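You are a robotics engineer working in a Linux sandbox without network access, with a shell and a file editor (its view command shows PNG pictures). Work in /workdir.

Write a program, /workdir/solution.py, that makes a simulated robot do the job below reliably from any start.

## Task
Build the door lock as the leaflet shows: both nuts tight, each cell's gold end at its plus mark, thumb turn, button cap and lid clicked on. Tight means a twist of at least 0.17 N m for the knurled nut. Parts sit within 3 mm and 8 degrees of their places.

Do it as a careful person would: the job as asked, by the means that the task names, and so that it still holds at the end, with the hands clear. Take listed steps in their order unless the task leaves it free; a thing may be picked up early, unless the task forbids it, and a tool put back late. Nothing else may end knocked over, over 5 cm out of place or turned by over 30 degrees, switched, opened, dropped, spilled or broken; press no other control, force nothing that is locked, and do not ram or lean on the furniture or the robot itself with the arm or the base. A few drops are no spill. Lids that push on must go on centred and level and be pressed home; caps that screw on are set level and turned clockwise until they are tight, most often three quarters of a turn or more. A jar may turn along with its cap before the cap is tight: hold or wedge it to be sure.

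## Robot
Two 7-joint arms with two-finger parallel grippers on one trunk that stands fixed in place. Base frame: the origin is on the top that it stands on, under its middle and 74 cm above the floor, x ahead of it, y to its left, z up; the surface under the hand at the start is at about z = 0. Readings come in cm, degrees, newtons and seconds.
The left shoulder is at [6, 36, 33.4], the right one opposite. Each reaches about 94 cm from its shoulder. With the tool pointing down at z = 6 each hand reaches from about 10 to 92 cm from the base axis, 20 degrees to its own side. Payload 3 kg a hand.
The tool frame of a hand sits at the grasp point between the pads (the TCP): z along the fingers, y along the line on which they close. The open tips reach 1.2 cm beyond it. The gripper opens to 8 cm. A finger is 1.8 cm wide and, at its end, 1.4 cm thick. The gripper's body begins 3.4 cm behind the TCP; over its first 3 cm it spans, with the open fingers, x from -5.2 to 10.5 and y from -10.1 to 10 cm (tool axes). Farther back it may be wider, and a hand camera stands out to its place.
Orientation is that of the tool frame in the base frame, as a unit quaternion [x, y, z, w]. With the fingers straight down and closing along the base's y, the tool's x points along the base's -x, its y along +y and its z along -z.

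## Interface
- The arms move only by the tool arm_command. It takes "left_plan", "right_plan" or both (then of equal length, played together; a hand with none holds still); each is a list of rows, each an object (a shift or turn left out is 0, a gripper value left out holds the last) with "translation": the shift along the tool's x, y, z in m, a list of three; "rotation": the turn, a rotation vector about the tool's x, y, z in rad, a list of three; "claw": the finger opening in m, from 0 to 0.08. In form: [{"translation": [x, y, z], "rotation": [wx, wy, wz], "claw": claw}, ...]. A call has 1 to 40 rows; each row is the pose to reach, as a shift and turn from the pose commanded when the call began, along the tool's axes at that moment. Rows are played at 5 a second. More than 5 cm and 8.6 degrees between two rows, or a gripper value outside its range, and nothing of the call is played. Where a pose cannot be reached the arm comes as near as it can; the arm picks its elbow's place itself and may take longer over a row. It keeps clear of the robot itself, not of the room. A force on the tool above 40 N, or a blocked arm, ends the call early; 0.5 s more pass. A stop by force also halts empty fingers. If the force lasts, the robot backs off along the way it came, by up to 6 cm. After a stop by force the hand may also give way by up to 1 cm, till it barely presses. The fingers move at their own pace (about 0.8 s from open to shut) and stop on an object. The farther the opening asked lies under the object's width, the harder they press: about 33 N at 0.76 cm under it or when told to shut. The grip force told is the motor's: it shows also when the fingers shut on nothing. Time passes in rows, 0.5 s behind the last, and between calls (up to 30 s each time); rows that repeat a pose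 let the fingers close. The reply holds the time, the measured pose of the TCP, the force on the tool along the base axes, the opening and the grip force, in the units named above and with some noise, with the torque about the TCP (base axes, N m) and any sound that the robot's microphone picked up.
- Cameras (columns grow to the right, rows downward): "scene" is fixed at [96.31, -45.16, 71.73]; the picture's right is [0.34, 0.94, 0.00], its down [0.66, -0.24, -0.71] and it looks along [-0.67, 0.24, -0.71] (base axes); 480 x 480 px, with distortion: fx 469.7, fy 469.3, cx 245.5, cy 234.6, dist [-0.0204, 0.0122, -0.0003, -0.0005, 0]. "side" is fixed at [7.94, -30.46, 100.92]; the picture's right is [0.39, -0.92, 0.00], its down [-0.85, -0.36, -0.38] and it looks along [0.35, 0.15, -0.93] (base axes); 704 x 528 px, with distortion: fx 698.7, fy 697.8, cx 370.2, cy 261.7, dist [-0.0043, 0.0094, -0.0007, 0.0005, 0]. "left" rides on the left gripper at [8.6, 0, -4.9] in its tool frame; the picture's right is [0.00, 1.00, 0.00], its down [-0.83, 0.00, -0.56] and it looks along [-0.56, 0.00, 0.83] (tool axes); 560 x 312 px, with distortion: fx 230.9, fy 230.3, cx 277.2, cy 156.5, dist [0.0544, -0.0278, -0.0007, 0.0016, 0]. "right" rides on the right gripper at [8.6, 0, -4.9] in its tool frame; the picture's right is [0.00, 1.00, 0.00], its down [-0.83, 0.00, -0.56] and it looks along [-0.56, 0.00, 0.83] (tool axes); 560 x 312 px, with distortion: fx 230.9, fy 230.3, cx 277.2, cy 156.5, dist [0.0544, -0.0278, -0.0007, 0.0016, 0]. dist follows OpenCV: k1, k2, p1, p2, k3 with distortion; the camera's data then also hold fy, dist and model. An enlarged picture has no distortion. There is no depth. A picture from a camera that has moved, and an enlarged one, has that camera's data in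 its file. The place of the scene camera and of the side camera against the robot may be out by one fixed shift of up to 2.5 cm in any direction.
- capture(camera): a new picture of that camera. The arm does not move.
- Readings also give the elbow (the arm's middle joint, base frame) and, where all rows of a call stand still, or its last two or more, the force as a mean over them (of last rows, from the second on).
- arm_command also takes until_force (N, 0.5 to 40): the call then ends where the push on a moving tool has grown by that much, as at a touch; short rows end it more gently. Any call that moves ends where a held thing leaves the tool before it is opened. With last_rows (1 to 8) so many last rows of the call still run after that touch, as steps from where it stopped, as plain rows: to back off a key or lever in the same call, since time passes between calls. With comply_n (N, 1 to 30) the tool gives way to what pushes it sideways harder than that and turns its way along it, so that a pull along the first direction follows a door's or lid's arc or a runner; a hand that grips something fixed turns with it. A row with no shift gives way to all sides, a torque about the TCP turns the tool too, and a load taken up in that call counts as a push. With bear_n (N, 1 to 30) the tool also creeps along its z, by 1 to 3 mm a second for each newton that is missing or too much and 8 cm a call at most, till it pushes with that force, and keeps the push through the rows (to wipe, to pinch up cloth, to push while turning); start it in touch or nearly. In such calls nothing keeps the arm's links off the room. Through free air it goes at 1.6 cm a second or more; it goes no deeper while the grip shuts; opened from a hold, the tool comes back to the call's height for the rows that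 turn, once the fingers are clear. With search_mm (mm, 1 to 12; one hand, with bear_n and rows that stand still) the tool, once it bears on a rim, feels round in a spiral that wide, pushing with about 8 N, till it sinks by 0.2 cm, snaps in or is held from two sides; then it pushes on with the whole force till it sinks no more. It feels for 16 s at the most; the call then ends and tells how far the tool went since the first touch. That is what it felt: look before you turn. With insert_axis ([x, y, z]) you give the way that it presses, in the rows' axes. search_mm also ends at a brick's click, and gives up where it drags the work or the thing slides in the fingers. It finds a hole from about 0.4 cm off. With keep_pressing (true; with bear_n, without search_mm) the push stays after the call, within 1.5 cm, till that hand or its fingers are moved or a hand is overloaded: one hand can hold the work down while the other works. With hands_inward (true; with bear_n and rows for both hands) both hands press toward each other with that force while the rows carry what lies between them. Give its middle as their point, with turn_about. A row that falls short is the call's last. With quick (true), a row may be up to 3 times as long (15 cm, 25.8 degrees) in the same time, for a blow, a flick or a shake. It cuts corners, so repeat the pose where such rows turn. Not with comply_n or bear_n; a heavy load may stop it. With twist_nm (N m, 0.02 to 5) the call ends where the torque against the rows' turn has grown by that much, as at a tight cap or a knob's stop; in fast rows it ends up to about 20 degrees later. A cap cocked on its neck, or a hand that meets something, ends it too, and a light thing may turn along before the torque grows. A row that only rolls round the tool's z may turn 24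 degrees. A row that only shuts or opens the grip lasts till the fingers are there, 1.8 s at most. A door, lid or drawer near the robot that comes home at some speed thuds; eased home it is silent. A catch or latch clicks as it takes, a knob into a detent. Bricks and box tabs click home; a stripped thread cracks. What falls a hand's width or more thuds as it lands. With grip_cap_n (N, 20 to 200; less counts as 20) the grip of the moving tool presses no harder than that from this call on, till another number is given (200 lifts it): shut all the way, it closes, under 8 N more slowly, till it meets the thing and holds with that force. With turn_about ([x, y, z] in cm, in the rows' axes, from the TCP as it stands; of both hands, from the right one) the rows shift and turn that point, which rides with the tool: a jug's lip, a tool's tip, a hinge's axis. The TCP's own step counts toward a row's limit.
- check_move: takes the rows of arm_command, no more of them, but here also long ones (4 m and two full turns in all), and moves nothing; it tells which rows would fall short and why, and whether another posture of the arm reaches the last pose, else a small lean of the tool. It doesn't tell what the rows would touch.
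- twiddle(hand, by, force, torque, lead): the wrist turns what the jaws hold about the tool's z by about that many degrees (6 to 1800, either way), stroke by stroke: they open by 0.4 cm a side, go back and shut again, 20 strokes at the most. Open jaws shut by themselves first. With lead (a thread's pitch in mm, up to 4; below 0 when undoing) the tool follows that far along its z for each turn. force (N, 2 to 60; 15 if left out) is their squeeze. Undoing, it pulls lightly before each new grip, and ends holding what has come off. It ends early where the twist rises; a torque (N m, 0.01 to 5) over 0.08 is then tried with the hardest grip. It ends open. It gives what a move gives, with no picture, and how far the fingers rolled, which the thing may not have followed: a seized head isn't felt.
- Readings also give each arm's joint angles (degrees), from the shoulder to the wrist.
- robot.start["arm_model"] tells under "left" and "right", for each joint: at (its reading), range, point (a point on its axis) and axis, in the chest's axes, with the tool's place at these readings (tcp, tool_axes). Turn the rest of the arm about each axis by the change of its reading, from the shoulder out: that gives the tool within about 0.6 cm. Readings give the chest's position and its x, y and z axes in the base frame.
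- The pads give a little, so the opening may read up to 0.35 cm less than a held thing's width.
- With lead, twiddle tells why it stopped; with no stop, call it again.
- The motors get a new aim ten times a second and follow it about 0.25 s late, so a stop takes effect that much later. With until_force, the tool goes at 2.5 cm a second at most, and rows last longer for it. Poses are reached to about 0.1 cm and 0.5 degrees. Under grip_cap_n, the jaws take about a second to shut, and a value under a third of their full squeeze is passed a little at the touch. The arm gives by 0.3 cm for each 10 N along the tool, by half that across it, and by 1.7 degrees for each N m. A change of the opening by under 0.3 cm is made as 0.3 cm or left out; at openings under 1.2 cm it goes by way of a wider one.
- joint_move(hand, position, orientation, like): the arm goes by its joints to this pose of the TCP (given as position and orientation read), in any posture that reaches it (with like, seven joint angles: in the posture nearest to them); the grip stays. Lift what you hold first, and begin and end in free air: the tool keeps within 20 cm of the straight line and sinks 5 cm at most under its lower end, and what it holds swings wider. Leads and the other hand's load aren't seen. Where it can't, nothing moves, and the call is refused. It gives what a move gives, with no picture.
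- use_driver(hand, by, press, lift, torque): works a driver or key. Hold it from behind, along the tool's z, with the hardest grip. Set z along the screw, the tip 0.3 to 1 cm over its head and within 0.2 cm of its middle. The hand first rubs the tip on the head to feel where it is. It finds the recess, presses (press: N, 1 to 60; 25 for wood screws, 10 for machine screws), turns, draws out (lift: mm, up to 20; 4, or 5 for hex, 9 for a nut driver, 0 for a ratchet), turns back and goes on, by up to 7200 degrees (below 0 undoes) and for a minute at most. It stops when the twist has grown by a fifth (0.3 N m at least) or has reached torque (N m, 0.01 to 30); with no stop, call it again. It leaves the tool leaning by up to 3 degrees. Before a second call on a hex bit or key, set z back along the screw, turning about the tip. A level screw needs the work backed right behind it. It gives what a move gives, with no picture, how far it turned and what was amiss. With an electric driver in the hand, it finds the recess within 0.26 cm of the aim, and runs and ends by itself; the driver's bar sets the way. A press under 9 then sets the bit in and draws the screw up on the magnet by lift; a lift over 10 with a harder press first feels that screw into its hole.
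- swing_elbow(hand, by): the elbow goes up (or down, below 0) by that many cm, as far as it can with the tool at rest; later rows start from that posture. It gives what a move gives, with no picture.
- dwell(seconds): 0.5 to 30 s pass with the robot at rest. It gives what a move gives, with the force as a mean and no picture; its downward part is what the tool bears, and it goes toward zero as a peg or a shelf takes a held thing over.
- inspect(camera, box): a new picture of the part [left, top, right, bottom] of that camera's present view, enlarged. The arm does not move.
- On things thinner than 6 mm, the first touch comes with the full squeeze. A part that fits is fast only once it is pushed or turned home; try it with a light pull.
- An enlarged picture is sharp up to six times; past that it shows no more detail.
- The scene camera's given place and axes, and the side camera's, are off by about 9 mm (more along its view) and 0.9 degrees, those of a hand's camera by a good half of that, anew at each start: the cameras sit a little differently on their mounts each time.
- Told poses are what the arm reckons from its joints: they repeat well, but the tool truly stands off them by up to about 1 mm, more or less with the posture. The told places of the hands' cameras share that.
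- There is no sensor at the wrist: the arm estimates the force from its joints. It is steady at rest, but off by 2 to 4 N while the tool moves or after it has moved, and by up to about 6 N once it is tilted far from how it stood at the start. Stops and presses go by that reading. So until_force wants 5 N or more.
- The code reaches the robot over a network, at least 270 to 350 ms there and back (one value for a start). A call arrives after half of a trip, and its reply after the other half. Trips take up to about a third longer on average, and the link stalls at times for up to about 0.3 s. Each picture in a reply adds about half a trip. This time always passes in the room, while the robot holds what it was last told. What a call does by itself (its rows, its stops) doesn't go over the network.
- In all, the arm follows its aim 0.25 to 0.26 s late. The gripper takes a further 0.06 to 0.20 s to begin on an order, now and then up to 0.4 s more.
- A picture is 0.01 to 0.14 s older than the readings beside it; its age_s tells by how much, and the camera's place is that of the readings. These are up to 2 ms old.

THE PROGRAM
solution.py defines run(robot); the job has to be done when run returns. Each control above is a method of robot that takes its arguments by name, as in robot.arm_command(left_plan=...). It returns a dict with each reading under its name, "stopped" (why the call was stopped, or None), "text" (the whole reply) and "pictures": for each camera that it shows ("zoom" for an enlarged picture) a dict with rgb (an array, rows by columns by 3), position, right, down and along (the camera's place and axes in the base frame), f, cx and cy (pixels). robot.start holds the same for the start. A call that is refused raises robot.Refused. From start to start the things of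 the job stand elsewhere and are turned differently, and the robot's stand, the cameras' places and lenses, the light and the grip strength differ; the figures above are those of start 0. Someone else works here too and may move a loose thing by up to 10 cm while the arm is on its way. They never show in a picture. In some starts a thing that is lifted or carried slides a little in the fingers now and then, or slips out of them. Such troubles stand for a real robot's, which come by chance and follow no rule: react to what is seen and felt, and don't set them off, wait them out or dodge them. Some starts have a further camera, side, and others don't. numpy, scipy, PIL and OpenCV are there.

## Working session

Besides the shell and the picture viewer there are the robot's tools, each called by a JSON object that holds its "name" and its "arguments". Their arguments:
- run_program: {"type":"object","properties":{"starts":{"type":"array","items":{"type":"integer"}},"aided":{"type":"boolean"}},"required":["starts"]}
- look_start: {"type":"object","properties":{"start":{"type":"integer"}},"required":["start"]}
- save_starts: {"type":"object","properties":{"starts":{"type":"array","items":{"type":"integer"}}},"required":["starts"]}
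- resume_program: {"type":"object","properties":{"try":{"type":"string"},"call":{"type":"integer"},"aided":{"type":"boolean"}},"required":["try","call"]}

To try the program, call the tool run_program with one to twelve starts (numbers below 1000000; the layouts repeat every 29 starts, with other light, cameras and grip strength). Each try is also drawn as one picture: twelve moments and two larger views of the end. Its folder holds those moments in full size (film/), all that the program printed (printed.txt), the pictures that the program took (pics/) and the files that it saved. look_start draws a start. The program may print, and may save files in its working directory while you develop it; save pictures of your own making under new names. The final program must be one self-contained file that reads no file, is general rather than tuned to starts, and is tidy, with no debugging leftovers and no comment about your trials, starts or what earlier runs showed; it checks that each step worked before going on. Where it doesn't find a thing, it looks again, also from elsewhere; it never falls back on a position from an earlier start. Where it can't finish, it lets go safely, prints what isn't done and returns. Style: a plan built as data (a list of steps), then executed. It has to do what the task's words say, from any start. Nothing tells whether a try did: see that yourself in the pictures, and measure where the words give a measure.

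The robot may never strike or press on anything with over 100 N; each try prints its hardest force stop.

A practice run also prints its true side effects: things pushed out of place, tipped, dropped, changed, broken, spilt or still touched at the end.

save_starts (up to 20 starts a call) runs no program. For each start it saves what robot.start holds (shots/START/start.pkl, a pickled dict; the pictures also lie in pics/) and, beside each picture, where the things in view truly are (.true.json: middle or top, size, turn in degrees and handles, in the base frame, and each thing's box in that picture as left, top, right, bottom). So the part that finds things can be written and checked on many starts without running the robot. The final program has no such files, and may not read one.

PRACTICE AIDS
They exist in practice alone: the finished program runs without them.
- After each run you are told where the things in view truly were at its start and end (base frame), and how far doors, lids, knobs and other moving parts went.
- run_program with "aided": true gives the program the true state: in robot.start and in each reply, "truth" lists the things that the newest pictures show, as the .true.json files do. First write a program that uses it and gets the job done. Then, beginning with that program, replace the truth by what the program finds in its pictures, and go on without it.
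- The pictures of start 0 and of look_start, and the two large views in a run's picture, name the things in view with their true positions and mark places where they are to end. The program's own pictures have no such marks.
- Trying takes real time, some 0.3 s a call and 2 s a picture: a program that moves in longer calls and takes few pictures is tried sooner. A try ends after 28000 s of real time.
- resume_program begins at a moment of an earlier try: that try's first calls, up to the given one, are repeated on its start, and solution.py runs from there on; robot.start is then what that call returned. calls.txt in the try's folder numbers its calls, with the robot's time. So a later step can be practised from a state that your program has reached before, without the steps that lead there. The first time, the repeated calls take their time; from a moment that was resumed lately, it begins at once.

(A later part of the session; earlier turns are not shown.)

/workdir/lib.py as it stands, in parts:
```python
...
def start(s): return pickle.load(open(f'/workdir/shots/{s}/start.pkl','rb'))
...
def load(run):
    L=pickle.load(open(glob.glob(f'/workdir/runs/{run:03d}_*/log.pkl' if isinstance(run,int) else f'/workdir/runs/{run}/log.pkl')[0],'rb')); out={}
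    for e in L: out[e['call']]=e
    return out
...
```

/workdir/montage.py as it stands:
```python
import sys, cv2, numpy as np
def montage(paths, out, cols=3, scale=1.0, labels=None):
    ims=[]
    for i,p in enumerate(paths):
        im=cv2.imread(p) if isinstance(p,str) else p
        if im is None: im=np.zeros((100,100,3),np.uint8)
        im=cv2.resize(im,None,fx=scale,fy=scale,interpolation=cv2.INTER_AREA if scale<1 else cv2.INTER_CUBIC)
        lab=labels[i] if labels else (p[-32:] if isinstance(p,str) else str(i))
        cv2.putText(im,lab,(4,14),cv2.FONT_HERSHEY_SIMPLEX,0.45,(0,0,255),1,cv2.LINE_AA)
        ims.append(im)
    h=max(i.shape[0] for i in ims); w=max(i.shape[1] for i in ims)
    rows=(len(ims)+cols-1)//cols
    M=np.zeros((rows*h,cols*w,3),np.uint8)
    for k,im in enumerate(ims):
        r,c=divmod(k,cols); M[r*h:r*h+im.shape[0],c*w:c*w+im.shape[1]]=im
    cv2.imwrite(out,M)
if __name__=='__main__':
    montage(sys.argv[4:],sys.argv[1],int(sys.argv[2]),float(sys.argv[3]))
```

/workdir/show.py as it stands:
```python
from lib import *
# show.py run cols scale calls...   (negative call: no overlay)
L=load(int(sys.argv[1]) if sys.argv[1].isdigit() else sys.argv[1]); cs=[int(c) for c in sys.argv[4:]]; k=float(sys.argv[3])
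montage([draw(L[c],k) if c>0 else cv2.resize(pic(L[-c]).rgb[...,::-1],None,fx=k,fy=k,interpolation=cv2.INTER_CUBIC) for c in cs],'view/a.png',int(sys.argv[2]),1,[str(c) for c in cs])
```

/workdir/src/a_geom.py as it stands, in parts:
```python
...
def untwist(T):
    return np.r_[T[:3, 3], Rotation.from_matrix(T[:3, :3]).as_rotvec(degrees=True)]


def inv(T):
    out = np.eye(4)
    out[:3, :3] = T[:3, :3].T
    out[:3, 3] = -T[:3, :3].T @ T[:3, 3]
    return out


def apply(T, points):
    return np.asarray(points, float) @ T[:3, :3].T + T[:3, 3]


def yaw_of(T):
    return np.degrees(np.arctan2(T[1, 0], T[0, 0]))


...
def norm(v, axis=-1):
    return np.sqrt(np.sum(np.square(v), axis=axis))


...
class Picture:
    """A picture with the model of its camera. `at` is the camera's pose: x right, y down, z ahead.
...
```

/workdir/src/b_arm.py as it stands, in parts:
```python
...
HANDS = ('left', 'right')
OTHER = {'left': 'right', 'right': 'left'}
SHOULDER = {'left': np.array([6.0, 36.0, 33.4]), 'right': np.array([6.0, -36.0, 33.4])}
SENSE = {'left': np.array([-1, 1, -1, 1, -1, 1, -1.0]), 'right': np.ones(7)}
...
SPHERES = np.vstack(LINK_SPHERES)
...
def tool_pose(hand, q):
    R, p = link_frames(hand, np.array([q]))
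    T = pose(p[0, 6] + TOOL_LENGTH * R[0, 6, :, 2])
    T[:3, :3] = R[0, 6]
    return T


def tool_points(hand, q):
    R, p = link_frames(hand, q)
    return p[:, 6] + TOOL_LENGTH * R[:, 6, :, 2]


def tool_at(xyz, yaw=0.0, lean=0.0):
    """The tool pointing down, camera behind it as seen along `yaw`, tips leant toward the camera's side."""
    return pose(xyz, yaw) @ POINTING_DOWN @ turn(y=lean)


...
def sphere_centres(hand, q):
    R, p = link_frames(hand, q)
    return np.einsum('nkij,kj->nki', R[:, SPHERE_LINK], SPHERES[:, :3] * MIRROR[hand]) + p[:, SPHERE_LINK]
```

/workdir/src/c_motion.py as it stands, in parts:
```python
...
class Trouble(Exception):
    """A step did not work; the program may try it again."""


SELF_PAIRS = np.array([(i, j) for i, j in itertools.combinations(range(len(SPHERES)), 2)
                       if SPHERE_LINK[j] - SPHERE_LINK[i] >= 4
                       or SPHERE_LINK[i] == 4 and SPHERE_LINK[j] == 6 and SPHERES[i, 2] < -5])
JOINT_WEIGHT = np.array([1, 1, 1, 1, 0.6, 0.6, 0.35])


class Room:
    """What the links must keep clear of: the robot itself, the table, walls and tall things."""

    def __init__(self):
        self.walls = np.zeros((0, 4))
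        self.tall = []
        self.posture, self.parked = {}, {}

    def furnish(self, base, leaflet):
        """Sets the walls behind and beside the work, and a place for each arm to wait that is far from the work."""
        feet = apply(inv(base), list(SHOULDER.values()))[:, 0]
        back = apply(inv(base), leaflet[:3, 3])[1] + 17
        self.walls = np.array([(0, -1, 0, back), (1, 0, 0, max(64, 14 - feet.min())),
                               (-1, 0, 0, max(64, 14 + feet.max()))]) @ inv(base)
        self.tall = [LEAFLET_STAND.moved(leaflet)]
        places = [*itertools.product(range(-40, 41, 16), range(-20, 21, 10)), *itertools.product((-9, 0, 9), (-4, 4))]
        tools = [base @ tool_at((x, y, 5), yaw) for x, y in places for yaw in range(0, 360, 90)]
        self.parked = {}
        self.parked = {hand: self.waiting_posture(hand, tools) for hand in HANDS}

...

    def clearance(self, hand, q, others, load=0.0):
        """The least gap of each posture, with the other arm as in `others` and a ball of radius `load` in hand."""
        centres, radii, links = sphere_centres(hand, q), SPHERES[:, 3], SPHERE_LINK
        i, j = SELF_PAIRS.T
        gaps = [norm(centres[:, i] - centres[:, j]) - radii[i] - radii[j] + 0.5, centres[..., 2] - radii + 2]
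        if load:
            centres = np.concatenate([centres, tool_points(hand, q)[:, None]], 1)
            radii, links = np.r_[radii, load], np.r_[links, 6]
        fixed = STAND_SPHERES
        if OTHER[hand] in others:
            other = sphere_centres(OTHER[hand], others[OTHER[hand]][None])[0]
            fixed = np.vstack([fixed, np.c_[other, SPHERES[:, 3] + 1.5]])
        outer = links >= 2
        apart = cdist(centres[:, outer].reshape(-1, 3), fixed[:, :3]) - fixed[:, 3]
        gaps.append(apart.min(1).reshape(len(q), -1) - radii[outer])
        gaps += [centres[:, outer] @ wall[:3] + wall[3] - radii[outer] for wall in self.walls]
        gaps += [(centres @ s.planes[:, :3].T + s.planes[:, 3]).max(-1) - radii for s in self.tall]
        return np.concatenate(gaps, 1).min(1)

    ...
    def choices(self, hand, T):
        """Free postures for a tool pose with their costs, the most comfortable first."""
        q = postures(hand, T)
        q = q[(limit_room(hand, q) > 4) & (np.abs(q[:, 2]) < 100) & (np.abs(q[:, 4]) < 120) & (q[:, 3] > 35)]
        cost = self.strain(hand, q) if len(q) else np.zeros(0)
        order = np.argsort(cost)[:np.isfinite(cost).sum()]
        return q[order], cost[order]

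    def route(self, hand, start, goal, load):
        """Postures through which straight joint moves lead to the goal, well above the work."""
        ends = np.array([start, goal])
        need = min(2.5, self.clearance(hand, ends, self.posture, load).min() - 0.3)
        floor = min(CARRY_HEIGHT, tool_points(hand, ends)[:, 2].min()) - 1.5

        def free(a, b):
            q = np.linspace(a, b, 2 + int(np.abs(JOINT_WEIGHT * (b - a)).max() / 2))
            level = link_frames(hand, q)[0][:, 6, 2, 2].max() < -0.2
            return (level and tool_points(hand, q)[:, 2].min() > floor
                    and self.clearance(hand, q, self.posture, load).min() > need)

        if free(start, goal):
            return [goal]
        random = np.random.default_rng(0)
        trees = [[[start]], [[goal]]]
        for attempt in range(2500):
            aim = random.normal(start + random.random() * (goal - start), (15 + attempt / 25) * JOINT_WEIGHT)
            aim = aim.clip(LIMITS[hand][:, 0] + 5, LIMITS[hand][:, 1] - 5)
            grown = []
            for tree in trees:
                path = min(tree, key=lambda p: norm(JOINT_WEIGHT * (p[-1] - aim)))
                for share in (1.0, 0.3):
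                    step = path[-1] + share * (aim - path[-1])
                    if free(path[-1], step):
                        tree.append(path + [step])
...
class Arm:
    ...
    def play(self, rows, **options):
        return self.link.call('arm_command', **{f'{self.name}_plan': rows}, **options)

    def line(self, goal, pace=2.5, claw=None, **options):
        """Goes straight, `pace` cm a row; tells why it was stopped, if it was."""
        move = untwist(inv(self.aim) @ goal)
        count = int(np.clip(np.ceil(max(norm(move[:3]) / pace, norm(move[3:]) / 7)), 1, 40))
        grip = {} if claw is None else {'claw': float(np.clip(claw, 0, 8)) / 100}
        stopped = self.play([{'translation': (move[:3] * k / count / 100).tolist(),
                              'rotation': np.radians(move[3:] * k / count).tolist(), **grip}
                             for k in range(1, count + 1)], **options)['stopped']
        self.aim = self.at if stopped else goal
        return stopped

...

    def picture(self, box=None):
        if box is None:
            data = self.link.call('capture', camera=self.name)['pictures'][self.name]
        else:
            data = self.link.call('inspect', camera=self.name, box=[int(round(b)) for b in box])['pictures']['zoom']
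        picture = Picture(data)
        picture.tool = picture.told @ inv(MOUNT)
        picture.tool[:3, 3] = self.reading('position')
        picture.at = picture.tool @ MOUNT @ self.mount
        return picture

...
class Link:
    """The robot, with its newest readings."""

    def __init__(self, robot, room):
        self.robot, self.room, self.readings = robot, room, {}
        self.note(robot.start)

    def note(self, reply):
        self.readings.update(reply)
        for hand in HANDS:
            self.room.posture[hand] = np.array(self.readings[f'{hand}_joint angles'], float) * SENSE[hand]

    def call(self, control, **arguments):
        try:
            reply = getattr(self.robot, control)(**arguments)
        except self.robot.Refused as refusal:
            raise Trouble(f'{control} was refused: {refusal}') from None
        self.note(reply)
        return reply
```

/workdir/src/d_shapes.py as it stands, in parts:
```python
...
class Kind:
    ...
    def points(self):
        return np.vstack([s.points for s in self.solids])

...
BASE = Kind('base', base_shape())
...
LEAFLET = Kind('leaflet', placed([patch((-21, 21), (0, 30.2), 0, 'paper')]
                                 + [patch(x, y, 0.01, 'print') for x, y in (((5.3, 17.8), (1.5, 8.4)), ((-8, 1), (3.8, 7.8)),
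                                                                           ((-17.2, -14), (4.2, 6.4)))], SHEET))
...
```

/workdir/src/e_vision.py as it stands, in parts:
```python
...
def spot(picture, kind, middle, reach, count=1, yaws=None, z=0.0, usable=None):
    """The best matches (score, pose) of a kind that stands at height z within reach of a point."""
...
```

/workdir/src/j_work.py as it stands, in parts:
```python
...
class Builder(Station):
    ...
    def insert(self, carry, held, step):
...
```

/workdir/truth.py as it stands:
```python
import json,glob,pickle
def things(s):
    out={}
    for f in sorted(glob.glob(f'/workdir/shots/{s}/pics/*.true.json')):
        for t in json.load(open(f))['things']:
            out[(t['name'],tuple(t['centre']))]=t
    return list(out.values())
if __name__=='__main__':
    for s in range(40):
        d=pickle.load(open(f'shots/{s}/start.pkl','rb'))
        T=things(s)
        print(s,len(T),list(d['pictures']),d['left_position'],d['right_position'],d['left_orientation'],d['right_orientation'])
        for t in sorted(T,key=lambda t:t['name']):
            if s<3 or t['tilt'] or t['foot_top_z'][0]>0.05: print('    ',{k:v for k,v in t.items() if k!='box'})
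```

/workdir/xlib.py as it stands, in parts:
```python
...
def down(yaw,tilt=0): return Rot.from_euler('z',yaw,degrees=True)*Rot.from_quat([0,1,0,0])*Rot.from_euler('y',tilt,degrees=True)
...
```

```bash
cd /workdir; cat > t_b2.py <<'E'
from lib import *
P=pickle.load(open('plates.pkl','rb'))
for s in range(40):
    d=start(s); out=[]
    for c,p in d['pictures'].items():
        p=Picture(p)
        for sc,T in spot(p,BASE,(35,0),55)[:1]:
            D=inv(P[s if s in P else s-29])@T; ok=norm(D[:2,3])<4 and abs(yaw_of(D))<10
            txt=f'{c[:2]} {sc:.2f}{"" if ok else "X"}'
            if ok:
              for s2,S in spot(p,LEAFLET,apply(T,[0,30,0]),22,yaws=yaw_of(T)+np.arange(-20,21,10))[:1]:
                u=untwist(inv(T)@S); txt+=f' ({s2:.2f} {u[0]:.0f},{u[1]:.1f},{u[5]:.0f})'
            out.append(txt)
    print(s,' | '.join(out))
E
python t_b2.py
```

```text
0 sc 0.75 (0.57 2,26.0,1) | ri 0.39X | le 0.37X | si 0.93 (0.68 2,27.3,3)
1 sc 0.82 (0.69 -1,27.0,1) | ri 0.42X | le 0.41X | si 0.91 (0.48 1,25.4,2)
2 sc 0.77 (0.51 4,26.5,-1) | ri 0.45X | le 0.41X | si 0.88 (0.57 3,26.9,2)
3 sc 0.89 (0.63 2,26.6,5) | ri 0.39X | le 0.43X | si 0.87 (0.70 2,25.7,1)
4 sc 0.62X | ri 0.38X | le 0.30X | si 0.91 (0.57 -6,25.4,4)
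5 sc 0.74 (0.74 1,26.3,1) | ri 0.41X | le 0.42X | si 0.91 (0.71 0,26.0,2)
6 sc 0.87 (0.61 1,25.9,2) | ri 0.39X | le 0.36X | si 0.93 (0.67 1,25.7,2)
7 sc 0.77 (0.56 10,25.5,7) | ri 0.50X | le 0.45X | si 0.93 (0.62 -5,25.6,3)
8 sc 0.76 (0.63 4,25.4,1) | ri 0.34X | le 0.55 (0.41 -31,30.7,27) | si 0.83 (0.63 -2,26.7,-0)
9 sc 0.87 (0.70 2,26.5,2) | ri 0.40X | le 0.39X | si 0.81 (0.54 8,25.4,8)
10 sc 0.93 (0.68 3,25.6,1) | ri 0.39X | le 0.28X | si 0.86 (0.66 3,25.4,-1)
11 sc 0.86 (0.58 12,25.6,0) | ri 0.41X | le 0.37X | si 0.85 (0.44 3,16.6,19)
12 sc 0.76 (0.78 2,26.0,-0) | ri 0.44X | le 0.47X | si 0.92 (0.56 1,26.5,0)
13 sc 0.81 (0.65 15,24.1,-8) | ri 0.43X | le 0.40X | si 0.88 (0.49 10,25.8,0)
14 sc 0.90 (0.58 -6,11.9,16) | ri 0.45X | le 0.46X | si 0.91 (0.65 -0,26.6,3)
15 sc 0.82 (0.53 3,11.4,1) | ri 0.41X | le 0.41X | si 0.83 (0.52 -1,21.5,9)
16 sc 0.87 (0.63 -4,12.9,25) | ri 0.39X | le 0.41X | si 0.73 (0.75 1,25.4,-1)
17 sc 0.80 (0.58 -0,25.2,1) | ri 0.48X | le 0.45X | si 0.94 (0.60 1,26.0,2)
18 sc 0.81 (0.71 3,24.5,7) | ri 0.32X | le 0.62 (0.44 -3,-4.9,27) | si 0.87 (0.74 5,23.8,4)
19 sc 0.81 (0.73 3,25.8,2) | ri 0.45X | le 0.42X | si 0.90 (0.54 19,25.8,1)
20 sc 0.70 (0.54 -2,2.1,-22) | ri 0.39X | le 0.40X | si 0.83 (0.65 1,26.2,-1)
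21 sc 0.49X | ri 0.47X | le 0.42X | si 0.53 (0.64 2,26.5,-3)
22 sc 0.77 (0.50 20,15.0,3) | ri 0.41X | le 0.40X | si 0.91 (0.63 0,25.6,3)
23 sc 0.65 (0.62 -3,10.0,6) | ri 0.41X | le 0.41X | si 0.92 (0.64 4,25.8,2)
24 sc 0.84 (0.64 -33,30.9,-1) | ri 0.43X | le 0.41X | si 0.90 (0.63 0,25.5,3)
25 sc 0.86 (0.64 1,25.8,6) | ri 0.45X | le 0.51X | si 0.87 (0.68 1,25.8,5)
26 sc 0.76 (0.72 2,26.4,1) | ri 0.42X | le 0.45X | si 0.57 (0.56 2,26.2,-1)
27 sc 0.70 (0.54 1,26.1,-0) | ri 0.43X | le 0.41X | si 0.89 (0.64 2,26.5,2)
28 sc 0.59X | ri 0.42X | le 0.33X | si 0.59 (0.64 0,26.6,2)
29 sc 0.84 (0.62 2,26.9,3) | ri 0.50X | le 0.36X | si 0.93 (0.59 2,26.4,2)
30 sc 0.75 (0.71 1,25.7,5) | ri 0.54 (0.51 0,25.7,1) | le 0.38X | si 0.76 (0.40 -13,6.7,14)
31 sc 0.84 (0.70 3,26.9,1) | ri 0.47X | le 0.41X | si 0.52 (0.55 8,28.6,13)
32 sc 0.92 (0.55 2,26.3,2) | ri 0.43X | le 0.36X | si 0.90 (0.54 -1,24.7,-4)
33 sc 0.84 (0.61 -1,26.2,3) | ri 0.43X | le 0.37X | si 0.93 (0.56 -6,25.6,3)
34 sc 0.77X | ri 0.34X | le 0.41X | si 0.86 (0.69 1,25.5,2)
35 sc 0.86 (0.40 -7,10.1,1) | ri 0.40X | le 0.28X | si 0.91 (0.58 -5,25.8,-0)
36 sc 0.83 (0.41 -5,26.2,2) | ri 0.44X | le 0.46X | si 0.94 (0.59 -6,26.4,-0)
37 sc 0.78 (0.71 4,26.3,4) | ri 0.35X | le 0.51X | si 0.79 (0.63 4,25.7,3)
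38 sc 0.79 (0.69 -4,26.6,0) | ri 0.40X | le 0.33X | si 0.86 (0.65 2,25.8,3)
39 sc 0.79 (0.44 -2,25.7,-1) | ri 0.40X | le 0.40X | si 0.95 (0.59 -0,24.0,-3)
```

```bash
cd /workdir; cat > t_park.py <<'E'
from lib import *
for q2,q4 in [(-44,140),(-30,125),(-30,150),(-20,140),(-35,105),(-20,85),(-20,110),(-10,95),(-10,70),(-20,60),(-25,75),(0,130),(-10,150)]:
    q=np.array([0,q2,0,q4,0,180-q2-q4,0.]); T=tool_pose('right',q); C=sphere_centres('right',q[None])[0]
    print(q2,q4,q[5],'tool',(T[:3,3]-[6,-36,0]).round(),T[2,2].round(2),'extent',(C[:,0]-SPHERES[:,3]).min().round()-6,(C[:,0]+SPHERES[:,3]).max().round()-6,'top',(C[:,2]+SPHERES[:,3]).max().round(), 'clear',Room().clearance('right',q[None],{}).round(1))
E
python t_park.py
```

```text
-44 140 84.0 tool [32.  0. 45.] -1.0 extent -22.0 38.0 top 75.0 clear [11.3]
-30 125 85.0 tool [39.  0. 49.] -1.0 extent -17.0 46.0 top 79.0 clear [11.3]
-30 150 60.0 tool [38.  0. 32.] -1.0 extent -17.0 44.0 top 73.0 clear [11.9]
-20 140 60.0 tool [43.  0. 33.] -1.0 extent -13.0 50.0 top 74.0 clear [11.9]
-35 105 110.0 tool [31.  0. 64.] -1.0 extent -19.0 37.0 top 94.0 clear [10.1]
-20 85 115.0 tool [37.  0. 69.] -1.0 extent -13.0 44.0 top 99.0 clear [9.8]
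-20 110 90.0 tool [44.  0. 53.] -1.0 extent -13.0 51.0 top 83.0 clear [11.1]
-10 95 95.0 tool [49.  0. 57.] -1.0 extent -10.0 55.0 top 87.0 clear [10.9]
-10 70 120.0 tool [41.  0. 72.] -1.0 extent -10.0 47.0 top 101.0 clear [9.4]
-20 60 140.0 tool [24.  0. 80.] -1.0 extent -13.0 31.0 top 110.0 clear [5.]
-25 75 130.0 tool [27.  0. 76.] -1.0 extent -15.0 34.0 top 106.0 clear [7.5]
0 130 50.0 tool [52.  0. 26.] -1.0 extent -6.0 58.0 top 72.0 clear [12.]
-10 150 40.0 tool [42.  0. 21.] -1.0 extent -10.0 49.0 top 72.0 clear [11.9]
```

```bash
cd /workdir; grep -n "station\|calibrated" runs/013_start0/printed.txt; python - <<'E'
from lib import *
L=load('013_start0'); print([(c,e['cam']) for c,e in L.items() if e['box'] is None])
E
python show.py 013_start0 3 0.8 $(python - <<'E'
from lib import *
L=load('013_start0'); print(*[-c for c,e in L.items() if e['box'] is None and c>0])
E
)
```

```text
3:8: calibrated left [-0.32 0.15 0.10 -0.17 0.61 0.21] [31.25 -16.38 -0.00] -44.99 -0.15 0.81 0.61 0.90
27:35: calibrated right [-0.29 -0.32 0.22 -0.38 0.02 0.52] [31.33 -16.41 0.00] -44.94 -0.04 0.87 0.66 0.89
33:39: station right [-14.85 0.72 0.70] 50.50
52:51: station right [19.09 0.69 0.70] 60.90
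65:62: station right [-38.19 -1.37 0.70] 72.50
71:72: station right [40.31 0.67 0.70] 89.70
78:86: station left [-29.72 -18.35 0.70] 113.40
[(-1, 'scene'), (-2, 'right'), (-3, 'left'), (-4, 'side'), (5, 'left'), (9, 'left'), (32, 'right'), (36, 'right'), (40, 'right'), (52, 'right'), (63, 'right'), (73, 'right'), (87, 'left')]
```

View /workdir/view/a.png

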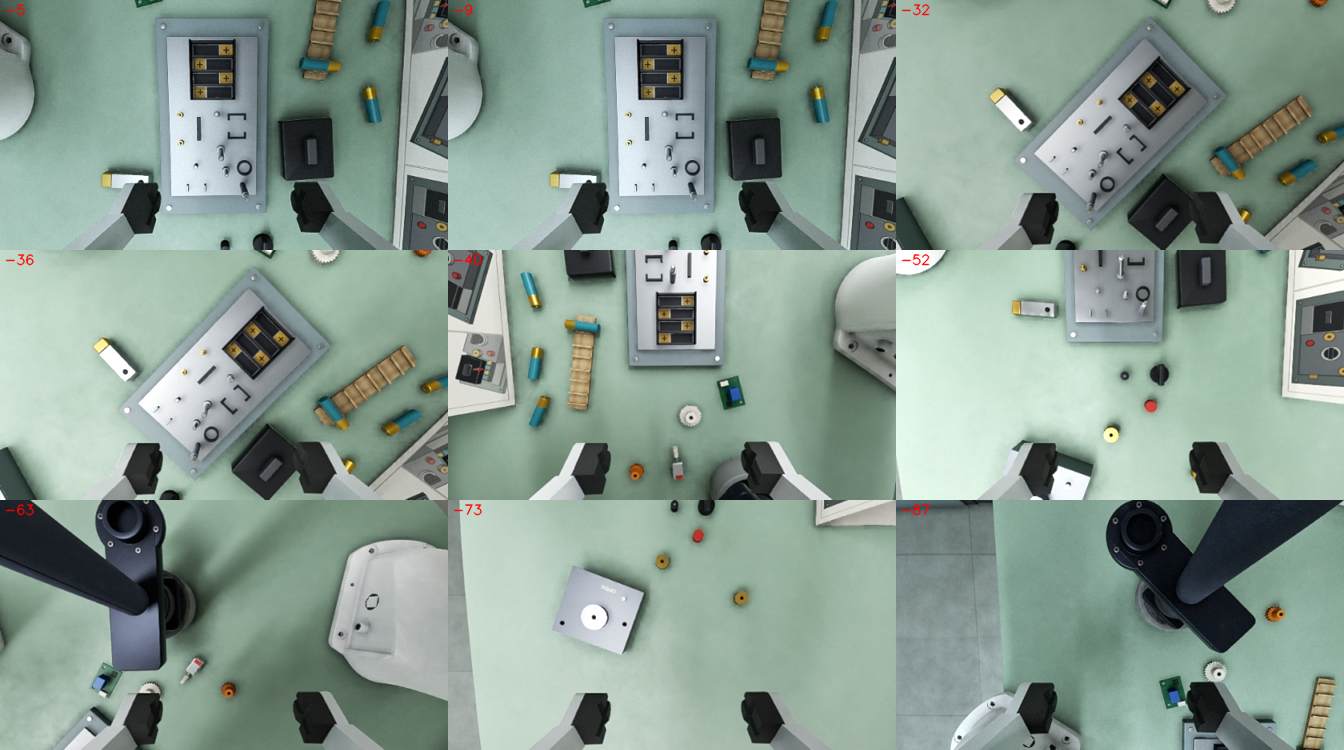

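```bash
cd /workdir; grep -n "twiddle\|before\|down\|searched\|pressed\|touch" runs/011_start16/printed.txt | cut -c1-520
```

```text
11:19: down True [-0.00 -0.01 1.84] [1.50 -0.30 -2.00] stops so far: 2, the hardest at 40 N | stopped in row 25 (left hand): the force on the tool passed its limit at 40 N (the readings are from after the stop); the commanded pose is now the measured one
12:20: searched [-0.13 -0.02 -0.06] [1.40 2.90 -1.90] the left tool went since the first touch: [-0.12, -0.03, 0.02] | stops so far: 3, the hardest at 59 N | stopped in row 3 (left hand): the force on the tool passed its limit at 59 N (the readings are from after the stop); the commanded pose is now the measured one
36:49: down True [-0.07 0.01 -0.04] [0.00 -1.30 1.70] stops so far: 3, the hardest at 59 N | stopped in row 4 (right hand): the force on the tool changed by as much as was asked; the commanded pose now lies on the row's line, as far along as the tool got
37:49: before [51.80 47.60 10.40 87.10 -10.20 46.30 -159.40]
38:50: twiddle [-0.14 -0.08 -0.28] [-0.50 -1.20 -0.10] [59.80 47.10 0.70 87.40 0.10 45.80 15.70] 3.16 stops so far: 3, the hardest at 59 N | fingers rolled: 720.0 | strokes: 5
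39:51: before [59.80 47.10 0.70 87.40 0.10 45.80 15.70]
40:52: twiddle [-0.15 -0.11 -0.56] [-0.30 -0.40 0.00] [52.60 48.00 9.30 86.90 -8.20 46.30 20.70] 3.16 stops so far: 3, the hardest at 59 N | fingers rolled: 720.0 | strokes: 6
41:53: before [52.60 48.00 9.30 86.90 -8.20 46.30 20.70]
42:54: twiddle [-0.17 -0.06 -0.80] [-0.30 -1.10 -0.10] [43.80 50.20 20.20 86.30 -19.80 47.70 -20.70] 3.16 stops so far: 3, the hardest at 59 N | fingers rolled: 695.0 | strokes: 7 | stopped: the twist at the wrist rose to the torque asked for
67:76: down False [0.03 0.04 0.18] [-0.40 -2.80 5.70] stops so far: 3, the hardest at 59 N
68:76: before [58.80 31.70 0.70 115.30 -0.30 32.90 -165.70]
69:77: twiddle [-0.21 -0.06 -0.35] [-1.00 -1.00 0.10] [61.00 32.10 -1.30 115.80 1.30 31.70 14.10] 3.16 stops so far: 3, the hardest at 59 N | fingers rolled: 720.0 | strokes: 5
70:78: before [61.00 32.10 -1.30 115.80 1.30 31.70 14.10]
71:79: twiddle [-0.25 -0.08 -0.49] [-0.40 -1.10 -0.20] [56.50 32.20 3.10 116.00 -3.70 31.30 18.10] 3.16 stops so far: 3, the hardest at 59 N | fingers rolled: 720.0 | strokes: 6
72:80: before [56.50 32.20 3.10 116.00 -3.70 31.30 18.10]
73:81: twiddle [-0.24 -0.09 -0.75] [-0.10 0.20 -0.80] [49.40 33.00 10.10 115.70 -11.30 31.60 24.30] 3.16 stops so far: 3, the hardest at 59 N | fingers rolled: 720.0 | strokes: 6
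98:104: down False [-0.03 0.04 0.13] [-1.70 -3.70 4.10] stops so far: 3, the hardest at 59 N
99:108: touch [0.04 0.04 0.53] [0.10 -1.80 1.40] stops so far: 3, the hardest at 59 N | stopped in row 7 (right hand): the force on the tool changed by as much as was asked; the commanded pose now lies on the row's line, as far along as the tool got
100:109: pressed [0.02 -0.01 0.41] [-5.80 -16.20 30.00] heard: snap | stops so far: 3, the hardest at 59 N
134:146: down True [0.05 0.06 0.34] [-0.50 -1.30 1.00] stops so far: 3, the hardest at 59 N | stopped in row 6 (right hand): the force on the tool changed by as much as was asked; the commanded pose now lies on the row's line, as far along as the tool got
135:147: searched [0.03 0.03 0.35] [-0.80 -2.00 1.10] the right tool went since the first touch: [-0.02, -0.04, 0.03] | stops so far: 3, the hardest at 59 N | stopped in row 3 (right hand): it sank and bears again, or is held from two sides; the commanded pose is now the measured one
136:151: touch [-0.00 0.02 0.27] [-0.20 -2.60 0.60] stops so far: 3, the hardest at 59 N | stopped in row 7 (right hand): the force on the tool changed by as much as was asked; the commanded pose now lies on the row's line, as far along as the tool got
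137:152: pressed [-0.03 0.01 0.12] [-6.70 -15.20 29.20] heard: snap | stops so far: 3, the hardest at 59 N
165:175: down False [0.03 0.06 0.12] [-0.70 -0.40 4.50] stops so far: 3, the hardest at 59 N
166:179: touch [0.02 0.01 0.45] [0.20 -1.00 0.90] stops so far: 3, the hardest at 59 N | stopped in row 8 (right hand): the force on the tool changed by as much as was asked; the commanded pose now lies on the row's line, as far along as the tool got
167:180: pressed [-0.01 0.00 0.33] [-9.50 -17.60 29.50] heard: snap | stops so far: 3, the hardest at 59 N
```

```bash
cd /workdir; grep -n "down\|searched\|pressed\|touch\|over seat" runs/009_start16/printed.txt | cut -c1-330 | head -50
```

```text
12:51: over seat [0.01 -0.02 0.71] [0.20 -1.80 -1.00]
13:52: down stopped in row 6 (left hand): the force on the tool changed by as much as was asked; the commanded pose now lies on the row's line, as far along as the tool got [0.06 0.01 0.15] [0.60 -1.70 -0.10] stopped in row 6 (left hand): the force on the tool changed by as much as was asked; the commanded pose now lies on the r
14:53: searched [0.06 -0.07 0.18] [2.30 -2.40 -0.10] the left tool went since the first touch: [-0.01, -0.06, 0.0] | stops so far: 1, the hardest at 40 N | stopped in row 3 (left hand): the force on the tool passed its limit at 40 N (the readings are from after the stop); the commanded pose is now the measured one
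15:57: touch [0.02 -0.03 0.53] [2.70 -0.90 1.00] stops so far: 1, the hardest at 40 N | stopped in row 7 (left hand): the force on the tool changed by as much as was asked; the commanded pose now lies on the row's line, as far along as the tool got
16:58: pressed [0.02 -0.08 -0.01] [-5.40 -3.00 30.50] stops so far: 1, the hardest at 40 N
30:100: over seat [0.04 0.03 0.74] [-0.30 -1.20 1.60]
31:101: down None [0.04 0.03 0.16] [0.50 -0.90 4.10] stops so far: 1, the hardest at 40 N
32:102: searched [-0.15 0.09 0.17] [0.30 -2.10 0.70] the right tool went since the first touch: [-0.21, 0.06, 0.0] | stops so far: 1, the hardest at 40 N | stopped in row 3 (right hand): it sank and bears again, or is held from two sides; the commanded pose is now the measured one
33:106: touch [0.06 0.02 0.36] [-0.60 0.20 0.10] stops so far: 1, the hardest at 40 N | stopped in row 7 (right hand): the force on the tool changed by as much as was asked; the commanded pose now lies on the row's line, as far along as the tool got
34:107: pressed [0.09 0.09 0.05] [-8.20 -15.10 29.90] stops so far: 1, the hardest at 40 N
48:137: over seat [0.04 -0.01 0.72] [-0.10 -1.50 0.70]
49:138: down None [0.05 0.09 0.20] [-1.90 -3.30 5.20] stops so far: 1, the hardest at 40 N
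50:139: searched [-0.09 0.14 0.23] [-0.10 -2.50 0.00] the right tool went since the first touch: [-0.16, 0.04, 0.01] | stops so far: 1, the hardest at 40 N | stopped in row 3 (right hand): it sank and bears again, or is held from two sides; the commanded pose is now the measured one
51:143: touch [-0.02 0.02 0.28] [-0.80 -0.60 1.20] stops so far: 1, the hardest at 40 N | stopped in row 8 (right hand): the force on the tool changed by as much as was asked; the commanded pose now lies on the row's line, as far along as the tool got
52:144: pressed [0.12 0.14 0.05] [-7.50 -13.00 31.10] stops so far: 1, the hardest at 40 N
66:176: over seat [0.02 -0.01 0.75] [-1.00 -2.20 0.30]
67:177: down None [0.04 0.06 0.33] [0.40 -1.60 7.10] stops so far: 1, the hardest at 40 N
68:178: searched [-0.16 -0.00 0.31] [2.00 -8.40 11.10] the right tool went since the first touch: [-0.24, -0.07, 0.0] | stops so far: 1, the hardest at 40 N
69:182: touch [-0.22 0.21 0.34] [-0.60 -0.80 1.20] stops so far: 1, the hardest at 40 N | stopped in row 6 (right hand): the force on the tool changed by as much as was asked; the commanded pose now lies on the row's line, as far along as the tool got
70:183: pressed [-0.19 0.26 0.09] [-8.30 -16.20 32.40] stops so far: 1, the hardest at 40 N
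79:199: over seat [-0.05 -0.05 0.66] [0.50 -2.00 1.40]
80:200: down None [-0.04 0.04 -0.01] [-0.40 -2.60 1.60] stops so far: 1, the hardest at 40 N
89:217: over seat [0.04 0.02 1.28] [0.00 -1.40 0.10]
90:218: down stopped in row 6 (right hand): the force on the tool changed by as much as was asked; the commanded pose now lies on the row's line, as far along as the tool got [-0.00 -0.00 0.98] [-0.70 -1.90 -1.30] stops so far: 1, the hardest at 40 N | stopped in row 6 (right hand): the force on the tool changed by as much as wa
91:219: searched [-0.01 -0.09 0.00] [-0.40 -0.60 0.00] the right tool went since the first touch: [-0.02, -0.1, 0.0] | stops so far: 1, the hardest at 40 N | stopped in row 3 (right hand): it sank and bears again, or is held from two sides; the commanded pose is now the measured one
100:245: over seat [0.00 -0.02 0.99] [1.50 -1.90 -0.30]
101:246: down stopped in row 7 (left hand): the force on the tool changed by as much as was asked; the commanded pose now lies on the row's line, as far along as the tool got [-0.02 -0.02 0.37] [0.10 -2.70 -1.00] stops so far: 1, the hardest at 40 N | stopped in row 7 (left hand): the force on the tool changed by as much as was 
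102:247: searched [-0.14 -0.04 0.31] [-0.50 -1.30 -0.30] the left tool went since the first touch: [-0.13, -0.02, -0.03] | stops so far: 1, the hardest at 40 N | stopped in row 3 (left hand): it sank and bears again, or is held from two sides; the commanded pose is now the measured one
111:263: over seat [-0.05 -0.04 0.63] [0.70 -0.90 0.60]
112:264: down stopped in row 6 (left hand): the force on the tool changed by as much as was asked; the commanded pose now lies on the row's line, as far along as the tool got [0.06 0.02 0.25] [-0.40 -1.30 -0.10] stops so far: 1, the hardest at 40 N | stopped in row 6 (left hand): the force on the tool changed by as much as was a
113:265: searched [0.31 0.21 -0.13] [0.70 -1.20 -0.80] the left tool went since the first touch: [0.25, 0.2, -0.39] | stops so far: 1, the hardest at 40 N | stopped in row 3 (left hand): it sank and bears again, or is held from two sides; the commanded pose is now the measured one
122:281: over seat [0.03 -0.01 4.76] [1.50 0.40 -0.70]
123:282: down stopped in row 3 (left hand): the force on the tool changed by as much as was asked; the commanded pose now lies on the row's line, as far along as the tool got [0.03 -0.01 4.62] [1.80 1.30 -0.60] stops so far: 1, the hardest at 40 N | stopped in row 3 (left hand): the force on the tool changed by as much as was as
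124:283: searched [-0.27 0.07 0.13] [-0.30 0.20 -1.50] the left tool went since the first touch: [-0.31, 0.11, -4.51] | stops so far: 1, the hardest at 40 N | stopped in row 3 (left hand): it sank and bears again, or is held from two sides; the commanded pose is now the measured one
133:299: over seat [-0.01 0.04 1.96] [1.20 -1.20 -0.90]
134:300: down stopped in row 5 (left hand): the force on the tool changed by as much as was asked; the commanded pose now lies on the row's line, as far along as the tool got [0.00 0.01 1.84] [0.40 0.20 -2.00] stops so far: 1, the hardest at 40 N | stopped in row 5 (left hand): the force on the tool changed by as much as was ask
135:301: searched [-0.03 0.22 0.13] [0.10 0.20 0.30] the left tool went since the first touch: [-0.02, 0.21, -1.7] | stops so far: 1, the hardest at 40 N | stopped in row 3 (left hand): it sank and bears again, or is held from two sides; the commanded pose is now the measured one
```

```bash
cd /workdir; cp -r src src_v1; python - <<'E'
import re
p='src/c_motion.py'; s=open(p).read()
a=s.index("    def furnish(self, base, leaflet):"); b=s.index("    def clearance(self, hand, q, others")
s=s[:a]+'''    def furnish(self, base, stand):
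        """Sets the walls behind and beside the work, and a place for each arm to wait that is far from the work."""
        feet = apply(inv(base), list(SHOULDER.values()))[:, 0]
        back = apply(inv(base), stand.points.mean(0))[1] + 4
        self.walls = np.array([(0, -1, 0, back), (1, 0, 0, max(64, 14 - feet.min())),
                               (-1, 0, 0, max(64, 14 + feet.max()))]) @ inv(base)
        self.tall = [stand]
        places = [*itertools.product(range(-40, 41, 16), range(-20, 21, 10)), *itertools.product((-9, 0, 9), (-4, 4))]
        tools = [base @ tool_at((x, y, 5), yaw) for x, y in places for yaw in range(0, 360, 90)]
        self.parked = {}
        self.parked = {hand: self.waiting_posture(hand, tools) for hand in HANDS}

    def waiting_posture(self, hand, tools):
        """The folded posture that is least in the way of the other arm at these tool poses."""
        theirs = np.vstack([self.choices(OTHER[hand], T)[0][:1] for T in tools])
        centres = sphere_centres(OTHER[hand], theirs).reshape(-1, 3)
        q = np.array([folded(way, *bend) for way in range(-135, 136, 15) for bend in FOLDS])
        gaps = np.array([cdist(centres, mine).reshape(len(theirs), -1).min(1) for mine in sphere_centres(hand, q)])
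        cramped = np.clip(4 - self.clearance(hand, q, {}), 0, None)
        return q[np.argmin(np.abs(q[:, 0]) / 45 - q[:, 3] / 25 + 8 * np.clip(26 - gaps, 0, 14).mean(1) + 5 * cramped)]

'''+s[b:]
s=s.replace('''        ends = np.array([start, goal])
        need = min(2.5, self.clearance(hand, ends, self.posture, load).min() - 0.3)
''','''        ends = np.array([start, goal])
        at_ends = self.clearance(hand, ends, self.posture, load) - 0.3
''')
s=s.replace('''            return (level and tool_points(hand, q)[:, 2].min() > floor
                    and self.clearance(hand, q, self.posture, load).min() > need)
''','''            need = (at_ends + (cdist(q * JOINT_WEIGHT, ends * JOINT_WEIGHT) - 15).clip(0) / 15).min(1).clip(None, 2.5)
            return (level and tool_points(hand, q)[:, 2].min() > floor
                    and np.all(self.clearance(hand, q, self.posture, load) > need))
''')
s=s.replace("random = np.random.default_rng(0)\n        trees","trees").replace("aim = random.normal(start + random.random()","aim = self.random.normal(start + self.random.random()")
s=s.replace("        self.posture, self.parked = {}, {}\n","        self.posture, self.parked = {}, {}\n        self.random = np.random.default_rng(0)\n")
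s=s.replace('''JOINT_WEIGHT = np.array([1, 1, 1, 1, 0.6, 0.6, 0.35])
''','''JOINT_WEIGHT = np.array([1, 1, 1, 1, 0.6, 0.6, 0.35])
FOLDS = ((-44, 140), (-30, 125), (-35, 105), (-20, 85), (-25, 75))


def folded(way, shoulder, elbow):
    """An arm drawn in toward its own foot, with the tool pointing down."""
    return np.array([way, shoulder, 0, elbow, 0, 180 - shoulder - elbow, 0.0])
''')
a=s.index("    def line(self, goal"); b=s.index("    def picture(self, box=None)")
s=s[:a]+'''    def line(self, goal, pace=2.5, **options):
        """Goes straight, `pace` cm a row. With until_force it tells whether it touched something."""
        move = untwist(inv(self.aim) @ goal)
        count = int(np.clip(np.ceil(max(norm(move[:3]) / pace, norm(move[3:]) / 7)), 1, 40))
        stopped = self.play([{'translation': (move[:3] * k / count / 100).tolist(),
                              'rotation': np.radians(move[3:] * k / count).tolist()}
                             for k in range(1, count + 1)], **options)['stopped']
        self.aim = self.at if stopped else goal
        if 'until_force' not in options and (stopped or norm((self.at - goal)[:3, 3]) > 1.5):
            raise Trouble(f'the {self.name} hand did not get where it was sent')
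        return bool(stopped)

    def bear(self, force, rows, **options):
        """Pushes along the tool with this force."""
        self.play([{}] * rows, bear_n=force, **options)
        self.aim = self.at

    def grip(self, opening, **options):
        if self.play([{'claw': float(np.clip(opening, 0, 8)) / 100}], **options)['stopped']:
            self.aim = self.at
        return self.width

    def travel(self, goal):
        """Goes by the joints to a posture, on a way that is clear. The robot finds its own way past a refused piece."""
        corners, pieces = [self.q, *self.room.route(self.name, self.q, goal, self.load)], []
        for start, end in zip(corners, corners[1:]):
            way = tool_points(self.name, np.linspace(start, end, 9))
            bow = norm(way - np.linspace(way[0], way[-1], 9)).max()
            count = 1 + int(max(np.sqrt(bow / 5), np.abs(JOINT_WEIGHT * (end - start)).max() / 70))
            pieces.extend(np.linspace(start, end, count + 1)[1:])
        for q in pieces:
            T = tool_pose(self.name, q)
            with suppress(Refusal):
                reply = self.link.call('joint_move', hand=self.name, position=T[:3, 3].tolist(),
                                       orientation=Rotation.from_matrix(T[:3, :3]).as_quat().tolist(),
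                                       like=(q * SENSE[self.name]).tolist())
                self.aim = self.at if reply['stopped'] else T
                if reply['stopped']:
                    break
        if self.aim is not T or norm((self.at - T)[:3, 3]) > 2 or q is not pieces[-1]:
            raise Trouble(f'the {self.name} arm did not get where it was sent')

'''+s[b:]
s=s.replace('''    """A step did not work; the program may try it again."""
''','''    """A step did not work; the program may try it again."""


class Refusal(Trouble):
    """The robot would not do a call."""
''')
s=s.replace("raise Trouble(f'{control} was refused: {refusal}') from None\n        self.note(reply)","raise Refusal(f'{control} was refused: {refusal}') from None\n        self.note(reply)\n        self.clicks += 'heard: ' in reply['text'] and 'snap' in reply['text']")
s=s.replace("        self.robot, self.room, self.readings = robot, room, {}\n","        self.robot, self.room, self.readings, self.clicks = robot, room, {}, 0\n")
s=s.replace('"""The robot, with its newest readings."""','"""The robot, with its newest readings and the number of clicks that it has heard."""')
open(p,'w').write(s)
E
python - <<'E'
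import sys; sys.path.insert(0,'/workdir')
import pickle
L=pickle.load(open('/workdir/runs/011_start16/log.pkl','rb')); print(L[-1]['read'].keys()); print({k:v for k,v in L[-1]['read'].items() if k in('heard','stopped','sound','fingers rolled','strokes')})
E
```

```text
dict_keys(['stopped', 'text', 't', 'left_position', 'left_orientation', 'left_force', 'left_ft_torque', 'left_gripper_width', 'left_grip_force', 'left_joint angles', 'left_elbow', 'right_position', 'right_orientation', 'right_force', 'right_ft_torque', 'right_gripper_width', 'right_grip_force', 'right_joint angles', 'right_elbow', 'chest position', 'chest axes', 'stops so far', '3.99 times; it has an f, cx and cy of its own', 'truth', "left joints allow a turn about the tool's z of", 'left_mean force', 'right_mean force', '1.59 times; it has an f, cx and cy of its own', '1.06 times; it has an f, cx and cy of its own', '1.00 times; it has an f, cx and cy of its own', 'taken', 'stopped in row 25 (left hand)', 'the left tool went since the first touch', 'stopped in row 3 (left hand)', '1.28 times; it has an f, cx and cy of its own', "right joints allow a turn about the tool's z of", '4.02 times; it has an f, cx and cy of its own', '4.01 times; it has an f, cx and cy of its own', '4.03 times; it has an f, cx and cy of its own', 'stopped in row 4 (right hand)', 'fingers rolled', 'strokes', '2.38 times; it has an f, cx and cy of its own', '2.19 times; it has an f, cx and cy of its own', 'stopped in row 7 (right hand)', 'heard', '2.17 times; it has an f, cx and cy of its own', '3.75 times; it has an f, cx and cy of its own', '3.68 times; it has an f, cx and cy of its own', '3.16 times; it has an f, cx and cy of its own', 'stopped in row 6 (right hand)', 'the right tool went since the first touch', 'stopped in row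 3 (right hand)', '1.83 times; it has an f, cx and cy of its own', '2.22 times; it has an f, cx and cy of its own', '2.14 times; it has an f, cx and cy of its own', '1.95 times; it has an f, cx and cy of its own', 'stopped in row 8 (right hand)', '1.34 times; it has an f, cx and cy of its own'])
{'stopped': None, 'fingers rolled': 720.0, 'strokes': 6, 'heard': 'snap'}
```

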